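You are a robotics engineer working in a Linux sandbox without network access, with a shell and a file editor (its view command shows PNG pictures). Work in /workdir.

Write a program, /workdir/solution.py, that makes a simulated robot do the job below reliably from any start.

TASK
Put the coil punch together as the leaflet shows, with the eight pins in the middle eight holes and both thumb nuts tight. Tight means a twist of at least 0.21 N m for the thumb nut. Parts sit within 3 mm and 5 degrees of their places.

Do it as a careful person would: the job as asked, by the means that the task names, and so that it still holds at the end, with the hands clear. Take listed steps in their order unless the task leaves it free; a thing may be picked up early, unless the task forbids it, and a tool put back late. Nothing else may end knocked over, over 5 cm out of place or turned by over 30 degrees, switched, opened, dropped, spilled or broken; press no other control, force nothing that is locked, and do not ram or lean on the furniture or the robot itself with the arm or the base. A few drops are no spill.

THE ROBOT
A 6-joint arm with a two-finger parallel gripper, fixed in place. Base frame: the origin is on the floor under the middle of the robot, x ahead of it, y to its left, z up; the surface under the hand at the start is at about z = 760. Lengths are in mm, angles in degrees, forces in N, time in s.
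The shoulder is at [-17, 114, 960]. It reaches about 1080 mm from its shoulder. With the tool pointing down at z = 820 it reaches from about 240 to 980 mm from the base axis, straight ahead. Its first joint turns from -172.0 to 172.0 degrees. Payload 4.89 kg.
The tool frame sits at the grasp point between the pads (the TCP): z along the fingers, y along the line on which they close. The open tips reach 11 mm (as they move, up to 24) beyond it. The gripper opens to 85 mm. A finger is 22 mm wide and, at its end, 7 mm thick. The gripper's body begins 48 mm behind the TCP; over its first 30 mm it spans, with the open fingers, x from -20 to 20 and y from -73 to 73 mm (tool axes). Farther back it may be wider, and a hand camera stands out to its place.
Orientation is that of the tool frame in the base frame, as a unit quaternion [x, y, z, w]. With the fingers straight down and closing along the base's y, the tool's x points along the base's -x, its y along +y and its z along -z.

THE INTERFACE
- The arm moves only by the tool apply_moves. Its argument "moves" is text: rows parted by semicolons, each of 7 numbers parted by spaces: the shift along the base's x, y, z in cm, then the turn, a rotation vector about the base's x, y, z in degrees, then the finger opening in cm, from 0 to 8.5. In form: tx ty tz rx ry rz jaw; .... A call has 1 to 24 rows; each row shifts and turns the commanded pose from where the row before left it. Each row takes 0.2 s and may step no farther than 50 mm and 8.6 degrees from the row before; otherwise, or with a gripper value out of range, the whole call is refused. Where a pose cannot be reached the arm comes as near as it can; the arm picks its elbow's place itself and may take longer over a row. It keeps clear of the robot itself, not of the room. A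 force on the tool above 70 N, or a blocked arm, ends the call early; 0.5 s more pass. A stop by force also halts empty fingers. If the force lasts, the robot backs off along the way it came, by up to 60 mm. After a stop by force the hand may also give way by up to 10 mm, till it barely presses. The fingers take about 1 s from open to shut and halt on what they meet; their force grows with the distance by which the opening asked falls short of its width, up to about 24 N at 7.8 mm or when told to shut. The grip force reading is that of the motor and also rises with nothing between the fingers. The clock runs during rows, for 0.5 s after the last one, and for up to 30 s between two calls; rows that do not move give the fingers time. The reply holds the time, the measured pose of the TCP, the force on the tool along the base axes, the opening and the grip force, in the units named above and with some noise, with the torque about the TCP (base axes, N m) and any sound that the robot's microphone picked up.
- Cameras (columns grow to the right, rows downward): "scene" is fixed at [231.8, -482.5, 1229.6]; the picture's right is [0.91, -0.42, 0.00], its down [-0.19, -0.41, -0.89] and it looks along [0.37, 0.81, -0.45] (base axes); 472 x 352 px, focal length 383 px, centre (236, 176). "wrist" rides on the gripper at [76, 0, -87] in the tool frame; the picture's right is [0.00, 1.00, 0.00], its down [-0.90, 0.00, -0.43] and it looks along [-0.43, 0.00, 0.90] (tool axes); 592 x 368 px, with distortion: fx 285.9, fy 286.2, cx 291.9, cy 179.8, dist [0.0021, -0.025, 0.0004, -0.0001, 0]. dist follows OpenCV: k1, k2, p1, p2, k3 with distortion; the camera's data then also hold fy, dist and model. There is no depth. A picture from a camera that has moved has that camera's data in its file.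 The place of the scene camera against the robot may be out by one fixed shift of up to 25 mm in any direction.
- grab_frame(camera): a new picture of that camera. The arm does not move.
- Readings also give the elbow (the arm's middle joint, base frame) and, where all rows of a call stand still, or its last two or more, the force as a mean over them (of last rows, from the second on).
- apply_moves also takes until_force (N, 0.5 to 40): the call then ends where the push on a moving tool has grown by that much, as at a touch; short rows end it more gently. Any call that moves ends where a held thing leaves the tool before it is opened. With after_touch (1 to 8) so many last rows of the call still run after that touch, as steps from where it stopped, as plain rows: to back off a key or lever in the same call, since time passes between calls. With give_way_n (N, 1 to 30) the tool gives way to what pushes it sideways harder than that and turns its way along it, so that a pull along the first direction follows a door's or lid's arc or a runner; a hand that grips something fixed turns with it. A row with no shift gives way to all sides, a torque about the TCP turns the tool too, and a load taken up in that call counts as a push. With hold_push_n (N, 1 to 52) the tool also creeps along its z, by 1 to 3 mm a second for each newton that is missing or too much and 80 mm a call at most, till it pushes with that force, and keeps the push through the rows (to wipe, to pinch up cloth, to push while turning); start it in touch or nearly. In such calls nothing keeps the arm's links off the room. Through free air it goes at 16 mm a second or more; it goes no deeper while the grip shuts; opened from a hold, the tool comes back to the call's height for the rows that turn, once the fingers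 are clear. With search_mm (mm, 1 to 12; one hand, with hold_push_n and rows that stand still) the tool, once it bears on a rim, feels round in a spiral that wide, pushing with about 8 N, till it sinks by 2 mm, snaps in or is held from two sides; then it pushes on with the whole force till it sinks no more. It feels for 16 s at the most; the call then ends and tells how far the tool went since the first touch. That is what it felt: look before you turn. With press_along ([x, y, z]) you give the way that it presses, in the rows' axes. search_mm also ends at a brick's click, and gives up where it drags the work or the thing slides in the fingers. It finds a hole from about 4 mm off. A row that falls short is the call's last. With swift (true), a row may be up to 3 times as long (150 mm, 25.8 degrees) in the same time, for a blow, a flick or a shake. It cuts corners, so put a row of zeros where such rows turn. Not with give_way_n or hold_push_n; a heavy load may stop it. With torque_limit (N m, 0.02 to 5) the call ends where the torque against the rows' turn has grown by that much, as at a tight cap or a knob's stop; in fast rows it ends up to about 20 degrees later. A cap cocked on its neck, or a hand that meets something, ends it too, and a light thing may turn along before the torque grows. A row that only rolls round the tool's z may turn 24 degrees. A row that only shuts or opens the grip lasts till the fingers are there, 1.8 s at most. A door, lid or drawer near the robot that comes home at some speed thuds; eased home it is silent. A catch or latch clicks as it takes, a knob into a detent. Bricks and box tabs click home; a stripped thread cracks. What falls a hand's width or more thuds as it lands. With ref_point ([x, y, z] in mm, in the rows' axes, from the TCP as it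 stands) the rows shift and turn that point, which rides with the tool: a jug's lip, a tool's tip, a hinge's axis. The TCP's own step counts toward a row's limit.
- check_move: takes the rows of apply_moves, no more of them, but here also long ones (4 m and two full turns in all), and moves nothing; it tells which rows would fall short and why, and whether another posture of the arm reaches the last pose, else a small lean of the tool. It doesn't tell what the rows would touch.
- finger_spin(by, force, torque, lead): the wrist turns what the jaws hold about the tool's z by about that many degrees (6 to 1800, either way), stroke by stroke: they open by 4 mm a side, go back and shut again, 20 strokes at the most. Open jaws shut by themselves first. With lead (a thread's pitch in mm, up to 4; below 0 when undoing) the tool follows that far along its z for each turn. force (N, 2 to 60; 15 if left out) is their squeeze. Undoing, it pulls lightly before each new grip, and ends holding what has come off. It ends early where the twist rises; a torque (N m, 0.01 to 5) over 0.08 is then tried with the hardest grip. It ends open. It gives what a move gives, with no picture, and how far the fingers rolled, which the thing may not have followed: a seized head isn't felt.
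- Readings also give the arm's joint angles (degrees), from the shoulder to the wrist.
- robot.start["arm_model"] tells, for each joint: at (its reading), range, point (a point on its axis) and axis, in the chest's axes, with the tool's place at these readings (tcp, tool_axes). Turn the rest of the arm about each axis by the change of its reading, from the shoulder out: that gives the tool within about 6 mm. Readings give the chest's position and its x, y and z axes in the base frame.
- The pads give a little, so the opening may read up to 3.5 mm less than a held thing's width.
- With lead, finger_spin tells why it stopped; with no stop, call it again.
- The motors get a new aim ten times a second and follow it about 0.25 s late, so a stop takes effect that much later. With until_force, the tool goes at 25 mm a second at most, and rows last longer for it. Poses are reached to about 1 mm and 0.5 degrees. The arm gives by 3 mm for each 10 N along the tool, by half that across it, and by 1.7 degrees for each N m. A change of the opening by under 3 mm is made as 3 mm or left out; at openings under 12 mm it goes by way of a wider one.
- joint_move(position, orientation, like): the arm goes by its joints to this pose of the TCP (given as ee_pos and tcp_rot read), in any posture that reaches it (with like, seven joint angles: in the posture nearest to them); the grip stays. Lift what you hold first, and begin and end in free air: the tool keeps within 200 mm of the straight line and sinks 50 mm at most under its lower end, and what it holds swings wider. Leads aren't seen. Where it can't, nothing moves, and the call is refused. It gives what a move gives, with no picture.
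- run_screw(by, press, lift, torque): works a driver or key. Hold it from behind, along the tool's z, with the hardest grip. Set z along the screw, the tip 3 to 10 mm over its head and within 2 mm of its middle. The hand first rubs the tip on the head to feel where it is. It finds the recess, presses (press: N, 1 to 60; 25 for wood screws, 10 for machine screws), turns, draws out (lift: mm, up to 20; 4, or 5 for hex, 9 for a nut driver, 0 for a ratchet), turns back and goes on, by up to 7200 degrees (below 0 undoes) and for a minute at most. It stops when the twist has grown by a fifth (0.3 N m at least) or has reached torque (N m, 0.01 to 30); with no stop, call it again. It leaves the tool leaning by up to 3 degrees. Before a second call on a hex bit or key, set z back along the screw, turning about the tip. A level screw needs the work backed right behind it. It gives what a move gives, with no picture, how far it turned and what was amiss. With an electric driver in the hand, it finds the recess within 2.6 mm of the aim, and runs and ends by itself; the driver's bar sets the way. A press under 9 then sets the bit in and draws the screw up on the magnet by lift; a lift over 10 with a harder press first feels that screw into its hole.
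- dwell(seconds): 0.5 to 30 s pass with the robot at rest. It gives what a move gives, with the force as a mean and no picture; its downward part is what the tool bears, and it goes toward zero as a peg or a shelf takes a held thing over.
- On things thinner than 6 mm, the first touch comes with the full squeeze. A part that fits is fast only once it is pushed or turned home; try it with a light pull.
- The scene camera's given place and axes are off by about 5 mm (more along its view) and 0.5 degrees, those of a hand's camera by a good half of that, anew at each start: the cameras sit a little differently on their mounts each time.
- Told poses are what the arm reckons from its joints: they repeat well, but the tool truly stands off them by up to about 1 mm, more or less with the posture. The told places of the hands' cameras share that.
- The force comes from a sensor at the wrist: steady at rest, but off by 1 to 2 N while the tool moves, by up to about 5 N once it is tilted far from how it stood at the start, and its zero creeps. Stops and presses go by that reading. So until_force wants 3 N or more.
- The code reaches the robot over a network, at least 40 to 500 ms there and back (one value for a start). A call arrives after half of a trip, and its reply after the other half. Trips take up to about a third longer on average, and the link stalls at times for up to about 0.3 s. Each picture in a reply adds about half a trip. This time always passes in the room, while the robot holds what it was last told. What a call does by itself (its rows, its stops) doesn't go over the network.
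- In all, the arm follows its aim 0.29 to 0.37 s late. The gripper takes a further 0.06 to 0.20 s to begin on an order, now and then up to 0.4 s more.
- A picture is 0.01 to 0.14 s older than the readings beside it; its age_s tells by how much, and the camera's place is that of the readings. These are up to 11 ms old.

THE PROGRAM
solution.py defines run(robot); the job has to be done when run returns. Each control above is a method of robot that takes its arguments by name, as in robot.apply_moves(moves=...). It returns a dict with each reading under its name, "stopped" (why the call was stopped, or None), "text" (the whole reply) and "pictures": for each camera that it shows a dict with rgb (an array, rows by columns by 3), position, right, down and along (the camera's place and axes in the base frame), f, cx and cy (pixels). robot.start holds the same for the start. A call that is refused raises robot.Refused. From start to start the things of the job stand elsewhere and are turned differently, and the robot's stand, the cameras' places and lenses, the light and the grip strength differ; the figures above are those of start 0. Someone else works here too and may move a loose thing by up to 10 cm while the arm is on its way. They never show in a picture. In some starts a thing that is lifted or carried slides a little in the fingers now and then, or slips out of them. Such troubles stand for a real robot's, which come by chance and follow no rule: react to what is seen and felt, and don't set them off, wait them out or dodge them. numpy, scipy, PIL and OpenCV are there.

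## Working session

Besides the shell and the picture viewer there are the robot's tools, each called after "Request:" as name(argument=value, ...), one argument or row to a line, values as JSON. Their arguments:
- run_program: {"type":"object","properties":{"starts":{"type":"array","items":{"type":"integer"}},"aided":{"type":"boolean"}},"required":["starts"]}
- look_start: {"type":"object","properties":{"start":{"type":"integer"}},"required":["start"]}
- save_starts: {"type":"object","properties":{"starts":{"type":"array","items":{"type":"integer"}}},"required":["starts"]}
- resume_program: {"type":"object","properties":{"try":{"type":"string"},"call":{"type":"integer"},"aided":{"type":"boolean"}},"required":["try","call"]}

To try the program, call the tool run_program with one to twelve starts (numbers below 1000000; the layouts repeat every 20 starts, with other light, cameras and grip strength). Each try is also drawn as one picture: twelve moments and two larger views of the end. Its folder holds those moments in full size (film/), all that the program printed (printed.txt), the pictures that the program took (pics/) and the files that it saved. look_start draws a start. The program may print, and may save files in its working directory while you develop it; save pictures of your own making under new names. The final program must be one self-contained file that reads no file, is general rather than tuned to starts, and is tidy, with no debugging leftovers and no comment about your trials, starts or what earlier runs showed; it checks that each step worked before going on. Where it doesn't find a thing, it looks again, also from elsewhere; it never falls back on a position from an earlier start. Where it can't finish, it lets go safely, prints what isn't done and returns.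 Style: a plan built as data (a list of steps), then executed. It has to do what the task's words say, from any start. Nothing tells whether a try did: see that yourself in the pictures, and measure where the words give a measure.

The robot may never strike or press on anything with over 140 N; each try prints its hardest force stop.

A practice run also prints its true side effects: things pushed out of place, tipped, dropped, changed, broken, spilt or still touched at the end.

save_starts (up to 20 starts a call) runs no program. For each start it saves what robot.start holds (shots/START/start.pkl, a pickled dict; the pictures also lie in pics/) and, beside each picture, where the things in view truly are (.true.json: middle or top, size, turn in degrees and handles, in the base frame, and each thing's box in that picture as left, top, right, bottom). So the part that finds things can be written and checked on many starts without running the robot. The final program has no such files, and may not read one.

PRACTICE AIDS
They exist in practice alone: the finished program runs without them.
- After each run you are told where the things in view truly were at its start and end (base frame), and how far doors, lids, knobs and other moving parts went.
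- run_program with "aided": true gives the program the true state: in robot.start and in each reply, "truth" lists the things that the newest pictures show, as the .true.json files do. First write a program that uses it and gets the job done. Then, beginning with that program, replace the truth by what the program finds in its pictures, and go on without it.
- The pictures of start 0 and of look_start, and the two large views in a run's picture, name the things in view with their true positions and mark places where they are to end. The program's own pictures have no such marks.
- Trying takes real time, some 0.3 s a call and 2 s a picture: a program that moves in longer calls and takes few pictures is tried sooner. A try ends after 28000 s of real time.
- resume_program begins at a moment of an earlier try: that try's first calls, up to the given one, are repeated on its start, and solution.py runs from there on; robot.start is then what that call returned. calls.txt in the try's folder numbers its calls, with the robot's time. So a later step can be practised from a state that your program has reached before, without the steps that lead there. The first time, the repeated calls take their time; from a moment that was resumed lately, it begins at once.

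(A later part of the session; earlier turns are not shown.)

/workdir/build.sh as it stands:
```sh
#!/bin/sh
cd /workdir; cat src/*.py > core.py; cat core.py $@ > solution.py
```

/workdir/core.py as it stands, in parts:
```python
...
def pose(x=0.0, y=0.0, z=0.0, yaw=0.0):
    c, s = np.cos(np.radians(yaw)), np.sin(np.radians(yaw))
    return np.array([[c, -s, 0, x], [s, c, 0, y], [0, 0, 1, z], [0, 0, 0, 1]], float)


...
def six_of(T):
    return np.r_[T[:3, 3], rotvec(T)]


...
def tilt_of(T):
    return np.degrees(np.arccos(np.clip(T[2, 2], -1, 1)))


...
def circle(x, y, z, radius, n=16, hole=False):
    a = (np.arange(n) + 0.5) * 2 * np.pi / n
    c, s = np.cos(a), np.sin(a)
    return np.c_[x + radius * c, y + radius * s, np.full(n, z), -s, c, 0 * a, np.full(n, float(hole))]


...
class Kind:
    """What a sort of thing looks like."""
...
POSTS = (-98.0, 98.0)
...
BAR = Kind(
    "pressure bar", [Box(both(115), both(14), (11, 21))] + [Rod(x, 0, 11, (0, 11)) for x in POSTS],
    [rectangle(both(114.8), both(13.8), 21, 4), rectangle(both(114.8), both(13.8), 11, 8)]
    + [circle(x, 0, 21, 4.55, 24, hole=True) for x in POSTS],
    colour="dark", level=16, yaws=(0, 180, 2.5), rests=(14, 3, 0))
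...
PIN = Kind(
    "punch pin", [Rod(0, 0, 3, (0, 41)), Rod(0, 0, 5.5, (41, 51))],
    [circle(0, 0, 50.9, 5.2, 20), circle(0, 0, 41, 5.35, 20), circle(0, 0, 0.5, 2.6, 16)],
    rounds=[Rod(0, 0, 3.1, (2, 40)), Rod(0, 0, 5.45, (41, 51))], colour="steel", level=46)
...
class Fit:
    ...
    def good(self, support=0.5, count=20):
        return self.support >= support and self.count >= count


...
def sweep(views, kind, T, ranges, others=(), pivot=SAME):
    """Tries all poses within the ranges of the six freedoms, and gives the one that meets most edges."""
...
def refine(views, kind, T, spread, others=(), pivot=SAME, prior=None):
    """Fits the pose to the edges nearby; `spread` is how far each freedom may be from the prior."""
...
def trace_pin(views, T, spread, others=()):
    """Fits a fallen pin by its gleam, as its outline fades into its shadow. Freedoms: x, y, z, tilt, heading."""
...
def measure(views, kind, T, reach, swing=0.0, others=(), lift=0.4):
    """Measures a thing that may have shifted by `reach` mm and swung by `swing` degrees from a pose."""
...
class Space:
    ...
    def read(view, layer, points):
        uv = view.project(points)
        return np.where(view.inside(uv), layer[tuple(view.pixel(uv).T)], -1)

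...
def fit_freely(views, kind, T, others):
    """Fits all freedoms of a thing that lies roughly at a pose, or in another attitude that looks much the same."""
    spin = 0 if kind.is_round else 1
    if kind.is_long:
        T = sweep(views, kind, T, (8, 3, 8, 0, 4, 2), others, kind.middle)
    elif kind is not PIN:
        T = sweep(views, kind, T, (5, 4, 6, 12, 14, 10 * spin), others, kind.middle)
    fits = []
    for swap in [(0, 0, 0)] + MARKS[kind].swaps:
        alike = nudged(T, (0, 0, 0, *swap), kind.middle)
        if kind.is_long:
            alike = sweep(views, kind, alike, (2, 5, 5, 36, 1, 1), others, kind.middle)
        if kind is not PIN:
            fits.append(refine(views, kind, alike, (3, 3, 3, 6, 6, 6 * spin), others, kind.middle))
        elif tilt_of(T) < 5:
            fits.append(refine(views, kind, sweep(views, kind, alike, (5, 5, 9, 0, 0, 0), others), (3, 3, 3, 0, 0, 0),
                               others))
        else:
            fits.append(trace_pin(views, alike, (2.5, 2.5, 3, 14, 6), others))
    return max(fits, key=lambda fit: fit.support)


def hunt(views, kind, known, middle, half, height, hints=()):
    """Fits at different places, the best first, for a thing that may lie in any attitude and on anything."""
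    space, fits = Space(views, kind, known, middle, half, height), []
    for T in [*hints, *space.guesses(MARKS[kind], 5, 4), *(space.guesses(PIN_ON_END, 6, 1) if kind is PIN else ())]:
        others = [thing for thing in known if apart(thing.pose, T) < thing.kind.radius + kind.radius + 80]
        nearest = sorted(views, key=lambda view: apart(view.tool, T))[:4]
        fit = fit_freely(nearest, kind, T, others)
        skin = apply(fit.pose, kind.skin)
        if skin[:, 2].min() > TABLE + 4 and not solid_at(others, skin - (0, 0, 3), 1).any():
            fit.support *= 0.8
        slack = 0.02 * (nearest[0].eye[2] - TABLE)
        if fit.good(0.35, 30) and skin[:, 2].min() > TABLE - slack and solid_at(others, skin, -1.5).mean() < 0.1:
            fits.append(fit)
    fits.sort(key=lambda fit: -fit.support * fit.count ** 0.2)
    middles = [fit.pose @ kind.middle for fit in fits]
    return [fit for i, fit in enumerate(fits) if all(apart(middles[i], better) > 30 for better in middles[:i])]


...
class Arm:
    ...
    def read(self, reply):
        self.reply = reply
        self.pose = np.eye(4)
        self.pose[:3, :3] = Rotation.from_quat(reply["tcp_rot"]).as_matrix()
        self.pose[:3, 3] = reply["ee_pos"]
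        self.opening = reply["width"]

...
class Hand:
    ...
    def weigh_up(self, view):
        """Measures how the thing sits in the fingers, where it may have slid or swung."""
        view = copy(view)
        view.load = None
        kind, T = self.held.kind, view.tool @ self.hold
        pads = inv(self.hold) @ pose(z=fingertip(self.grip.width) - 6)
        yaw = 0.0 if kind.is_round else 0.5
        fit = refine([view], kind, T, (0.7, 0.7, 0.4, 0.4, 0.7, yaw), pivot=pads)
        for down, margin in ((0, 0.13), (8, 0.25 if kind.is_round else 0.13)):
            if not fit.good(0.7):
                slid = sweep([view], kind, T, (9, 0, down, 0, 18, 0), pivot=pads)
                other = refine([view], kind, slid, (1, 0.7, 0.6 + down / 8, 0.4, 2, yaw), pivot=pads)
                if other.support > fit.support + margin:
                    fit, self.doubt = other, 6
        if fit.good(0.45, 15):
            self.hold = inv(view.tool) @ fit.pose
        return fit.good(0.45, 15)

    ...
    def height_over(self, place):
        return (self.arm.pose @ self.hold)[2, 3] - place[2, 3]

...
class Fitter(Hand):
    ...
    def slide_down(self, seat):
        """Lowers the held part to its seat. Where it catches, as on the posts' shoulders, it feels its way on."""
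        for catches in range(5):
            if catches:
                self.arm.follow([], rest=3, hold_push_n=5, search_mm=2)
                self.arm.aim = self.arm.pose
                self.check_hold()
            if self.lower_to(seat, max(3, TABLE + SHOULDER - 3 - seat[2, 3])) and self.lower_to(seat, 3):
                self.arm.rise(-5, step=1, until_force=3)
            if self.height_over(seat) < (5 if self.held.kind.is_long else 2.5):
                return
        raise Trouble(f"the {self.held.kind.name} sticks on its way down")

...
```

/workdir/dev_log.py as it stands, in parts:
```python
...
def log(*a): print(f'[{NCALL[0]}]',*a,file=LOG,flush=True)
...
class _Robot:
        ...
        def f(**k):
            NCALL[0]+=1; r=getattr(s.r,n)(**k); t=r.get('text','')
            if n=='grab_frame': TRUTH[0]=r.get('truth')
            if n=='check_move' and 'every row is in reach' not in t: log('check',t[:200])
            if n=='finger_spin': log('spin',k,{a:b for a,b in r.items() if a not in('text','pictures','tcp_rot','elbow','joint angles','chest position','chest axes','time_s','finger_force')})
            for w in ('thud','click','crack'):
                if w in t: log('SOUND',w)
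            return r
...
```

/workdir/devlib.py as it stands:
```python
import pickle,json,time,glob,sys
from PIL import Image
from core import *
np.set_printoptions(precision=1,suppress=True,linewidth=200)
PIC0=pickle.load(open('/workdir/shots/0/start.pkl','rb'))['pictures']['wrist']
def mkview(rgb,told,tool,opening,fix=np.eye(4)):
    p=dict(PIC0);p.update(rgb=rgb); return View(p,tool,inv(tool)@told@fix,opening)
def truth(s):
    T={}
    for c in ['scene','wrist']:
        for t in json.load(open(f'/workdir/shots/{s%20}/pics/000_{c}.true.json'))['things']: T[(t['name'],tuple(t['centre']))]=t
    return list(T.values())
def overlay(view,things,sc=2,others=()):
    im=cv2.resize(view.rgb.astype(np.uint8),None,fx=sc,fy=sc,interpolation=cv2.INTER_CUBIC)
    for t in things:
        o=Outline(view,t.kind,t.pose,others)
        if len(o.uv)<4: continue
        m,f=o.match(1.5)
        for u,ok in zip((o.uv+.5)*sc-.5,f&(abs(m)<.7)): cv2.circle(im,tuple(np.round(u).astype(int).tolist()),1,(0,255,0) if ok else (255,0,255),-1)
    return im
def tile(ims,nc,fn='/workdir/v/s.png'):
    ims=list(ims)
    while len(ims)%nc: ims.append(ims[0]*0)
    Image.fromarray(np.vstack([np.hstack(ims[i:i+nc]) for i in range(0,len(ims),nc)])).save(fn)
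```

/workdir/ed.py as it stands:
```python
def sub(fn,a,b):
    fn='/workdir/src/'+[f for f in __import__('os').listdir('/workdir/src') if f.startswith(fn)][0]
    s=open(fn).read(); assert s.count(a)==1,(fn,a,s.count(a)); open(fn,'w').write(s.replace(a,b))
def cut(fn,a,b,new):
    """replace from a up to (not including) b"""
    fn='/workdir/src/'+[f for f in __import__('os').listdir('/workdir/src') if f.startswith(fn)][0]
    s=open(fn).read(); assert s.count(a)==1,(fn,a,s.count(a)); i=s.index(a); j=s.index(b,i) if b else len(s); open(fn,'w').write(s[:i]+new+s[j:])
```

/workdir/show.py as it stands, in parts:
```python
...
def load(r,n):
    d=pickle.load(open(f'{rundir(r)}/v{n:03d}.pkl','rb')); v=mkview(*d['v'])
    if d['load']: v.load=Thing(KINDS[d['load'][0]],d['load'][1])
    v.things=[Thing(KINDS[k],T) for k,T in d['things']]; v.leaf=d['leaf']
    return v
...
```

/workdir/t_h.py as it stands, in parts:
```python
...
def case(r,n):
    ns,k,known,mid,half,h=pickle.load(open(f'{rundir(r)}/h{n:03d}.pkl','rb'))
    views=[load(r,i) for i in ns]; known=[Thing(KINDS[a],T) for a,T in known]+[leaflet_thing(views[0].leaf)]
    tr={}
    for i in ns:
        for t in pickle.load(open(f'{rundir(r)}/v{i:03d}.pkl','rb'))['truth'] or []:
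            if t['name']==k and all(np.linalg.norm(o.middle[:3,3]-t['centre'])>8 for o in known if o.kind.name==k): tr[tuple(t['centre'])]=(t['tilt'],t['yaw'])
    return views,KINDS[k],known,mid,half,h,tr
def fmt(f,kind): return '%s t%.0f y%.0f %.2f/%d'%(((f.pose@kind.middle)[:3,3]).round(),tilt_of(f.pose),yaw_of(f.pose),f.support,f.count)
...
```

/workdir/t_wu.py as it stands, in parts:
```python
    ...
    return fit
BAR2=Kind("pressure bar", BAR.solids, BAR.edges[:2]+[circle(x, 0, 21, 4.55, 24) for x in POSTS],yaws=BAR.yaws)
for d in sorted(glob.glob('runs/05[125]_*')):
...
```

```bash
cd /workdir && cat > e1.py <<'E'
from ed import *
sub('b','circle(x, 0, 21, 4.55, 24, hole=True)','circle(x, 0, 21, 4.55, 24)')
sub('g','''        for down, margin in ((0, 0.13), (8, 0.25 if kind.is_round else 0.13)):
            if not fit.good(0.7):
''','''        sideways = (0, 0.82, 0.07) if kind.is_long else (0, 0.7, 0.13)      # long edges fit even after a slide
        for down, enough, margin in (sideways, (8, 0.7, 0.25 if kind.is_round else 0.13)):
            if not fit.good(enough):
''')
sub('h','''            if self.height_over(seat) < (5 if self.held.kind.is_long else 2.5):
''','''            if self.height_over(seat) < (5 if self.held.kind.is_long or catches > 1 else 2.5):
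''')
E
python e1.py && ./build.sh dev_log.py && cat > t_fb.py <<'E'
from show import *
import re
BAR1=Kind("pressure bar", BAR.solids, BAR.edges[:2]+[circle(x, 0, 21, 4.55, 24,True) for x in POSTS],yaws=BAR.yaws,colour='dark',level=16,rests=BAR.rests)
for d in sorted(glob.glob('runs/05[25]_*')):
    rr=d.split('/')[-1]
    s=open(d+'/log.txt').read()
    for m in re.finditer(r'fit measure pressure bar \[(\d+)\]',s):
        v=load(rr,int(m.group(1))); b=[t for t in v.things if t.kind is BAR][0]; oth=[t for t in v.things if t is not b]
        fs=[measure([v],k,b.pose,12,5,oth) for k in (BAR1,BAR)]
        print(rr[4:],m.group(1),' | '.join('%.2f/%d %s'%(f.support,f.count,six_of(inv(b.pose)@f.pose)[[0,1,2,5]].round(1)) for f in fs))
E
OMP_NUM_THREADS=1 python t_fb.py
```

```text
start100 61 0.99/166 [-2.1 -0.3 -0.9 -0.1] | 0.99/166 [-2.1 -0.3 -0.9 -0.1]
start100 63 0.86/196 [-0.7 -0.7 -0.8  0. ] | 0.86/196 [-0.7 -0.7 -0.8  0. ]
start100 64 0.89/174 [-0.3  0.3  0.2  0.1] | 0.89/174 [-0.3  0.3  0.2  0.1]
start101 73 0.97/174 [-0.1 -0.5 -0.4 -0. ] | 0.97/174 [-0.1 -0.5 -0.4 -0. ]
start103 74 0.89/174 [-0.7  0.5 -0.3  0. ] | 0.89/174 [-0.7  0.5 -0.3  0. ]
start92 66 0.84/174 [ 1.6 -0.4 -0.1 -0.1] | 0.84/174 [ 1.6 -0.4 -0.  -0.1]
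start93 175 0.93/174 [ 0.1 -0.9 -0.5 -0. ] | 0.93/174 [ 0.1 -0.9 -0.5 -0. ]
start94 71 0.86/202 [-0.3  0.1 -0.1 -0. ] | 0.86/202 [-0.3  0.1 -0.1 -0. ]
start95 60 0.91/174 [-0.4  0.3 -0.6 -0. ] | 0.91/174 [-0.4  0.3 -0.6 -0. ]
start96 60 0.95/174 [ 1.  -0.7 -0.4  0.1] | 0.95/174 [ 1.  -0.7 -0.4  0.1]
start97 67 0.98/174 [-0.3  2.2 -0.4  0. ] | 0.98/174 [-0.3  2.2 -0.4  0. ]
start98 63 0.93/174 [ 0.6 -0.5 -0.8 -0.1] | 0.93/174 [ 0.6 -0.5 -0.8 -0.1]
start99 70 0.97/174 [-1.7  1.3 -0.4 -0.1] | 0.97/174 [-1.7  1.3 -0.4 -0.1]
start104 67 0.98/156 [-0.1  0.4 -0.7 -0.1] | 0.98/156 [-0.1  0.4 -0.7 -0.1]
start104 69 0.98/152 [-0.8  0.5 -0.5  0.5] | 0.98/152 [-0.8  0.5 -0.5  0.5]
start104 70 0.98/174 [ 0.2 -0.2 -0.  -0. ] | 0.98/174 [ 0.2 -0.2 -0.  -0. ]
start106 60 0.57/164 [11.5  5.1  0.5  0.1] | 0.57/164 [11.6  5.1  0.4  0.1]
start106 61 0.58/140 [-1.5 -0.   0.4  0. ] | 0.58/140 [-1.5 -0.   0.4  0. ]
start106 63 1.00/126 [-9.1  1.3  0.5  0.1] | 1.00/126 [-9.1  1.3  0.5  0.1]
start106 64 0.99/174 [-2.3  0.6 -0.7 -0.1] | 0.99/174 [-2.3  0.6 -0.7 -0.1]
start107 87 0.98/174 [ 0.4  1.2 -0.7  0.1] | 0.98/174 [ 0.4  1.2 -0.7  0.1]
start108 63 0.96/148 [ 0.5  0.5 -0.6  0.3] | 0.95/148 [ 0.5  0.5 -0.6  0.3]
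start108 65 0.81/150 [ 0.1 -1.1 -0.4  0.2] | 0.81/150 [ 0.1 -1.1 -0.4  0.2]
start108 66 0.86/174 [ 0.3 -0.1 -0.1 -0.1] | 0.86/174 [ 0.3 -0.1 -0.1 -0.1]
start109 74 0.87/129 [0.2 0.3 0.3 0.1] | 0.87/129 [0.2 0.3 0.3 0.1]
start109 76 0.75/126 [ 0.5 -1.2 -0.2  0.3] | 0.75/126 [ 0.5 -1.2 -0.2  0.3]
start109 77 0.90/174 [-0.   0.1 -0.2  0.1] | 0.90/174 [-0.   0.1 -0.2  0.1]
start110 86 0.97/146 [-0.9  0.   1.   0.1] | 0.97/146 [-0.9  0.   1.   0.1]
start110 88 1.00/146 [0.6 0.5 1.1 0.1] | 1.00/146 [0.6 0.5 1.1 0.1]
start110 89 0.93/174 [-1.3 -0.1 -1.1 -0.1] | 0.91/174 [-0.7 -0.1 -0.6 -0.1]
start111 78 0.89/202 [-0.4  0.7 -0.6  0.1] | 0.89/202 [-0.4  0.7 -0.6  0.1]
start112 66 0.85/174 [ 1.3 -0.3 -1.2 -0. ] | 0.85/174 [ 2.  -0.3 -0.7 -0. ]
start113 69 0.97/174 [-0.4  0.4 -0.3 -0.1] | 0.97/174 [-0.4  0.4 -0.3 -0.1]
```

```bash
cd /workdir && cat res.sh; ./res.sh 055_start105 906 None && tail -c 300 solution.py
```

```text
#!/bin/sh
# res.sh RUN CALL [last step] [extra tail]
set -e; cd /workdir; echo "raise SystemExit" > solution.py; python - "$@" <<'PY'
import sys,glob,base64
f=glob.glob(f'/workdir/runs/{sys.argv[1]}*/s{int(sys.argv[2]):04d}.pkl')[0]
open('/tmp/res_tail.py','w').write(f"\nresume({base64.b64encode(open(f,'rb').read())!r},{sys.argv[3] if len(sys.argv)>3 else None})\n"); print(f.split('/')[3])
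PY
./build.sh dev_log.py /tmp/res_tail.py $4
055_start105
AAAAAAAAAAAAAPA/lHSUYowDYWltlGgGaAlLAIWUaAuHlFKUKEsBSwRLBIaUaBOJQ4DtU/Pmdhvav1xzOrssN+2/wcA1zkUlfj9+LD1EU5CBQF2Rm0JoN+2/f5dvVwQb2j+IfKDwklJ0v2vy+Kx+eXJAjzFReQUIWT91igjqHuiBv9hCX2Ot/++/tFeSwUhjjUAAAAAAAAAAAAAAAAAAAAAAAAAAAAAAAAAAAAAAAADwP5R0lGKMA2phd5RHQDcAAAAAAACMBGhlbGSUTowEY2FsbJRNigN1hpQu',None)
```

Request:
resume_program(
  try="055_start105",
  call=906,
)

```text
start 105: the program ran to its end; ended at 2395 s after 228 calls; force stops 0; side effects: none; picture: runs/056_start105/film.png
truly, at the start (base frame, mm): punch base middle [527.0, 352.0, 823.0], turned -99.0 degrees; chip tray middle [939.0, 66.0, 775.0], turned 11.0 degrees; paper stop middle [589.0, 71.0, 770.0], turned 10.0 degrees; stripper plate middle [569.0, 625.0, 777.0], turned -96.0 degrees; pin carrier middle [634.0, 619.0, 780.0], turned -96.0 degrees; pressure bar middle [699.0, 613.0, 784.0], turned -96.0 degrees; punch pin middle [735.0, 126.0, 790.0], turned -105.0 degrees; punch pin middle [728.0, 97.0, 790.0], turned -105.0 degrees; punch pin middle [720.0, 68.0, 790.0], turned -105.0 degrees; punch pin middle [713.0, 39.0, 790.0], turned -105.0 degrees; punch pin middle [770.0, 117.0, 790.0], turned -105.0 degrees; punch pin middle [763.0, 88.0, 790.0], turned -105.0 degrees; punch pin middle [755.0, 59.0, 790.0], turned -105.0 degrees; punch pin middle [747.0, 30.0, 790.0], turned -105.0 degrees; die spring middle [742.0, 300.0, 772.0], turned -96.0 degrees; die spring middle [694.0, 216.0, 772.0], turned -66.0 degrees
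truly, at the end (base frame, mm): punch base middle [553.0, 338.0, 823.0], turned -114.0 degrees; chip tray middle [529.0, 349.0, 783.0], turned -114.0 degrees; paper stop middle [549.0, 409.0, 810.0], turned 66.0 degrees; stripper plate middle [576.0, 328.0, 806.0], turned -114.0 degrees; pin carrier middle [576.0, 328.0, 840.0], turned -114.0 degrees; pressure bar middle [576.0, 328.0, 856.0], turned -114.0 degrees; die spring middle [536.0, 239.0, 821.0], turned -62.0 degrees; thumb nut middle [616.0, 418.0, 874.0], turned 134.0 degrees; thumb nut middle [536.0, 239.0, 874.0], turned 163.0 degrees; pin block middle [741.0, 78.0, 774.0], turned -105.0 degrees; bar rest middle [634.0, 619.0, 767.0], turned -96.0 degrees
The coil punch is put together.
```

```bash
cd /workdir && ./lg 056 | grep -v find_in_nest | cut -c1-170 | head -50
```

```text
[906] == 14 pin 8 in its hole t=1628 cpu=1
[910] move 20 {4} OK z 80.4 F [1.1 -0.2 1.4] M [0.09 0.18 0.01] w 0.0
[911] move 16 {4} OK z 64.7 F [1.6 -0.7 1.7] M [0.16 0.28 0.07] w 0.0
[912] move 15 {'hold_push_n': 6, 'press_along': [0, 0, -1]} STOP None z 49.0 F [1.8 0.1 1.1] M [0.05 0.27 0.03] w 0.0
[933] fit measure pin block [3, 4, 5] d [0.15 -0.4 0.18 0. 0. 0.06] at [741.3 78.4 760.2] 75.24 sup 0.94/381
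[943] HUNT punch pin [6, 7, 8] 
[983] HUNT punch pin [9, 10, 11, 12, 13, 14, 15, 16, 17, 18, 19, 20, 21, 22, 23, 24, 25, 26, 27, 28] [677. 209. 786.] t0 y0 0.86/224|[598. 416. 816.] t99 y64 0.71/102|[52
[992] HUNT punch pin [29, 30, 31] [677. 209. 785.] t0 y0 0.86/238
[996] fit measure punch pin [32] d [0.02 0. -0.07 0. 0. 0.] at [677.3 209.1 759.9] 178.62 sup 0.86/78
[996] take punch pin w 11 tilt 0 tool tilt 0
[1000] settle [0.03 0.17 0.23] [0. 0. -0.]
[1001] move 11 {6} OK z 70.6 F [0.5 0.1 1.2] M [0.01 0.05 0.04] w 22.9
[1002] move 4 {4} OK z 66.6 F [0.2 0.2 1.] M [-0.01 0.01 0.04] w 22.9
[1004] move 6 {25} OK z 96.6 F [0.6 0.1 -0.2] M [0.01 0.06 0.01] w 10.7
[1008] fit weigh_up punch pin [33] d [-0.38 -0. -0.01 -0.14 -0.06 0.] at [584.6 277.3 857.5] -113.67 sup 0.83/54
[1008] fit measure pin carrier [33] d [0.84 -0.42 -0.03 0. 0. -0.94] at [576.3 327.9 834.6] -114.05 sup 0.97/93
[1020] settle [0.03 0.23 0.23] [-0.15 -0.26 -0.23]
[1021] move 9 {4} OK z 147.3 F [1. 0.1 0.6] M [0.01 0.12 0.03] w 10.7
[1022] move 11 {5} OK z 115.4 F [0.1 0.2 0.8] M [-0.01 0.02 0.02] w 10.7
[1023] move 5 {3} OK z 111.4 F [-0.1 -0.2 3.8] M [0.01 0.07 0.04] w 10.7
[1026] fit leave punch pin [34] d [0.12 0.79 -0.24 -0.1 -0.02 0.] at [558.4 287.4 804.9] -114.13 sup 0.80/30
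[1026] == 15 pressure bar on the posts t=1861 cpu=41
[1030] fit measure pressure bar [35] d [0.43 -0.15 -0.43 -0. 0. 0.02] at [698.7 612.8 773.6] -95.54 sup 0.95/174
[1030] take pressure bar w 28 tilt 0 tool tilt 0
[1036] settle [0.14 -0.15 0.06] [0.08 0.08 -0.11]
[1037] move 11 {6} OK z 49.7 F [0.9 0.1 1.] M [0. 0.11 0.05] w 40.7
[1038] move 4 {4} OK z 45.5 F [0.4 0.5 0.9] M [-0.05 0.06 0.03] w 40.7
[1040] move 6 {25} OK z 74.8 F [0.2 0.4 -1.4] M [-0.09 0.03 0.02] w 27.9
[1044] fit weigh_up pressure bar [36] d [-0.07 -0.2 -0.06 0.13 1.92 0.37] at [523.7 351.8 908.5] -113.94 sup 0.90/78
[1044] fit measure punch base [36] d [1.85 -0.29 -0.04 0. 0. -1.18] at [552.7 338.4 760.1] -114.04 sup 0.89/38
[1051] settle [-0.07 0.18 0.51] [0.03 -0.1 0.]
[1052] move 9 {5} OK z 151.1 F [0.4 0.5 -0.6] M [-0.09 0.09 0.01] w 27.9
[1056] torque [-0.08 0.13 0.01]
[1057] move 6 {5} OK z 137.7 F [-0.3 -0.7 2.3] M [0.17 -0.07 0.03] w 27.9
[1061] torque [0.2 -0.04 0.04]
[1062] move 0 {'hold_push_n': 5, 'search_mm': 2} STOP row 3: it sank and bears again, or is held from two sides z 118.6 F [0.9 0.9 2.2] M [-0.01 0.11 0.01] w 27.9
[1063] move 5 {3} STOP row 3: F z 118.8 F [1. 0.6 -0.8] M [-0.08 0.12 0.] w 27.9
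[1066] fit leave pressure bar [37] d [0.39 0.52 0.28 -0.04 -0.36 -0.16] at [575.8 327.6 846.4] -114.19 sup 0.95/132
[1066] == 16 thumb nut 1 tight t=1924 cpu=42
[1070] fit measure thumb nut [38] d [0.05 0.25 0.17 0. -0. -0.] at [649.9 123.5 760.2] -120.0 sup 0.95/63
[1070] take thumb nut w 30 tilt 0 tool tilt 0
[1073] settle [-0.09 -0.15 0.11] [-0.23 -0.11 -0.11]
[1074] move 11 {6} OK z 30.7 F [0.5 -0.1 0.8] M [0.01 0.07 0.03] w 40.3
[1075] move 4 {4} OK z 26.6 F [0.7 0.1 1.] M [-0.01 0.09 0.02] w 40.3
[1077] move 6 {25} OK z 56.5 F [0.5 0.5 -0.7] M [-0.07 0.08 0.01] w 27.5
[1081] fit weigh_up thumb nut [39] d [0.33 -0.1 0.08 0.04 -0.13 0.] at [560.5 357. 909.8] -114.16 sup 1.00/49
[1081] fit measure punch base [39] d [0.2 0.31 0.07 -0. 0. -0.07] at [552.9 338.7 760.2] -114.11 sup 0.99/88
[1084] fit weigh_up thumb nut [40] d [-0.05 0.01 0.04 0.03 -0.11 0.] at [641.2 421.4 893.8] -114.16 sup 1.00/49
[1084] fit measure threaded end of the post [40] d [-0.29 -0.27 0.02 -0. 0. -0.] at [616.1 417.6 867.2] -114.11 sup 0.92/38
[1092] settle [0. -0.2 -0.24] [-0.07 0.12 0.04]
```

```bash
cd /workdir && cat > t_ph.py <<'E'
from t_h import *
for d in sorted(glob.glob('/workdir/runs/0*')):
    rr=d.split('/')[-1]
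    if rr.startswith('055_start105') or rr.startswith('056'): continue
    for fn in sorted(glob.glob(d+'/h*.pkl')):
        n=int(fn[-7:-4]); p=pickle.load(open(fn,'rb'))
        if p[1]!='punch pin' or len(p[0])>3: continue
        try: *a,tr=case(rr,n)
        except Exception as e: print(rr,n,'skip'); continue
        fs=hunt(*a)
        print(rr,n,'near' if a[4]<100 else 'wide',[(k,round(v[0])) for k,v in tr.items()],' | '.join(fmt(f,a[1]) for f in fs[:3]),flush=True)
E
OMP_NUM_THREADS=1 timeout 560 python t_ph.py | cut -c1-200
```

```text
035_start54 14 wide [((858.0, -11.0, 765.0), 86)] [858. -12. 767.] t87 y-29 0.77/192 | [791.  57. 817.] t38 y93 0.46/192
035_start54 17 near [((858.0, -11.0, 765.0), 86)] 
035_start54 44 near [((858.0, -11.0, 765.0), 86)] 
035_start54 47 near [((858.0, -11.0, 765.0), 86)] 
035_start54 56 wide [((858.0, -11.0, 765.0), 86)] [858. -13. 766.] t88 y-29 0.80/184 | [791.  58. 817.] t140 y-84 0.46/174
035_start54 59 near [((858.0, -11.0, 765.0), 86)] 
035_start54 62 near [((858.0, -11.0, 765.0), 86)] 
036_start54 7 wide [((800.0, -27.0, 765.0), 86)] [800. -26. 766.] t75 y91 0.80/188 | [863.  24. 838.] t162 y36 0.56/130
036_start54 10 near [((800.0, -27.0, 765.0), 86)] [800. -26. 766.] t85 y90 0.79/162
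036_start54 25 wide [((718.0, 55.0, 765.0), 86)] [718.  56. 764.] t80 y13 0.81/184 | [792.  51. 819.] t163 y143 0.54/168
036_start54 28 near [((718.0, 55.0, 765.0), 86)] [719.  56. 767.] t85 y12 0.84/192
036_start54 43 wide [((772.0, -70.0, 791.0), 90)] [772. -68. 792.] t84 y50 0.83/138 | [791.  58. 816.] t139 y-87 0.46/174
036_start54 46 near [((772.0, -70.0, 791.0), 90)] [774. -68. 792.] t89 y49 0.80/168
```

```bash
cd /workdir && cat > e1.py <<'E'
from ed import *
sub('d2','''            fit.support *= 0.8
''','''            fit.support *= 0.8
        if kind is PIN and 0.3 < abs(fit.pose[2, 2]) < 0.99:        # a slanting gleam is more often a mere gap
            fit.support *= 0.85
''')
cut('d2','        if kind is not PIN:\n            fits.append(refine','    return max(fits, key=lambda fit: fit.support)\n\n\ndef hunt','''        if kind is not PIN:
            fits.append(refine(views, kind, alike, (3, 3, 3, 6, 6, 6 * spin), others, kind.middle))
        elif tilt_of(T) < 5:
            standing = sweep(views, kind, alike, (5, 5, 9, 0, 0, 0), others)
            fits.append(refine(views, kind, standing, (3, 3, 3, 0, 0, 0), others))
        else:
            fits.append(trace_pin(views, alike, (2.5, 2.5, 3, 14, 6), others))
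''')
E
python e1.py && ./build.sh dev_log.py && awk 'length>120' core.py | wc -l && OMP_NUM_THREADS=1 python t_h.py 055_start105:72,209 036_start54:10,46
```

```text
0
055_start105 72 punch pin 3 v 2.4s TRUE {} 
     [677. 209. 785.] t0 y0 0.82/237
055_start105 209 punch pin 3 v 1.5s TRUE {} 
     [692. 694. 780.] t146 y38 0.54/160
036_start54 10 punch pin 3 v 2.5s TRUE {(800.0, -27.0, 765.0): (86, -3.0)} 
     [800. -26. 766.] t85 y90 0.79/162
036_start54 46 punch pin 3 v 3.3s TRUE {(772.0, -70.0, 791.0): (90, 140.0)} 
     [774. -68. 792.] t89 y49 0.80/168
```

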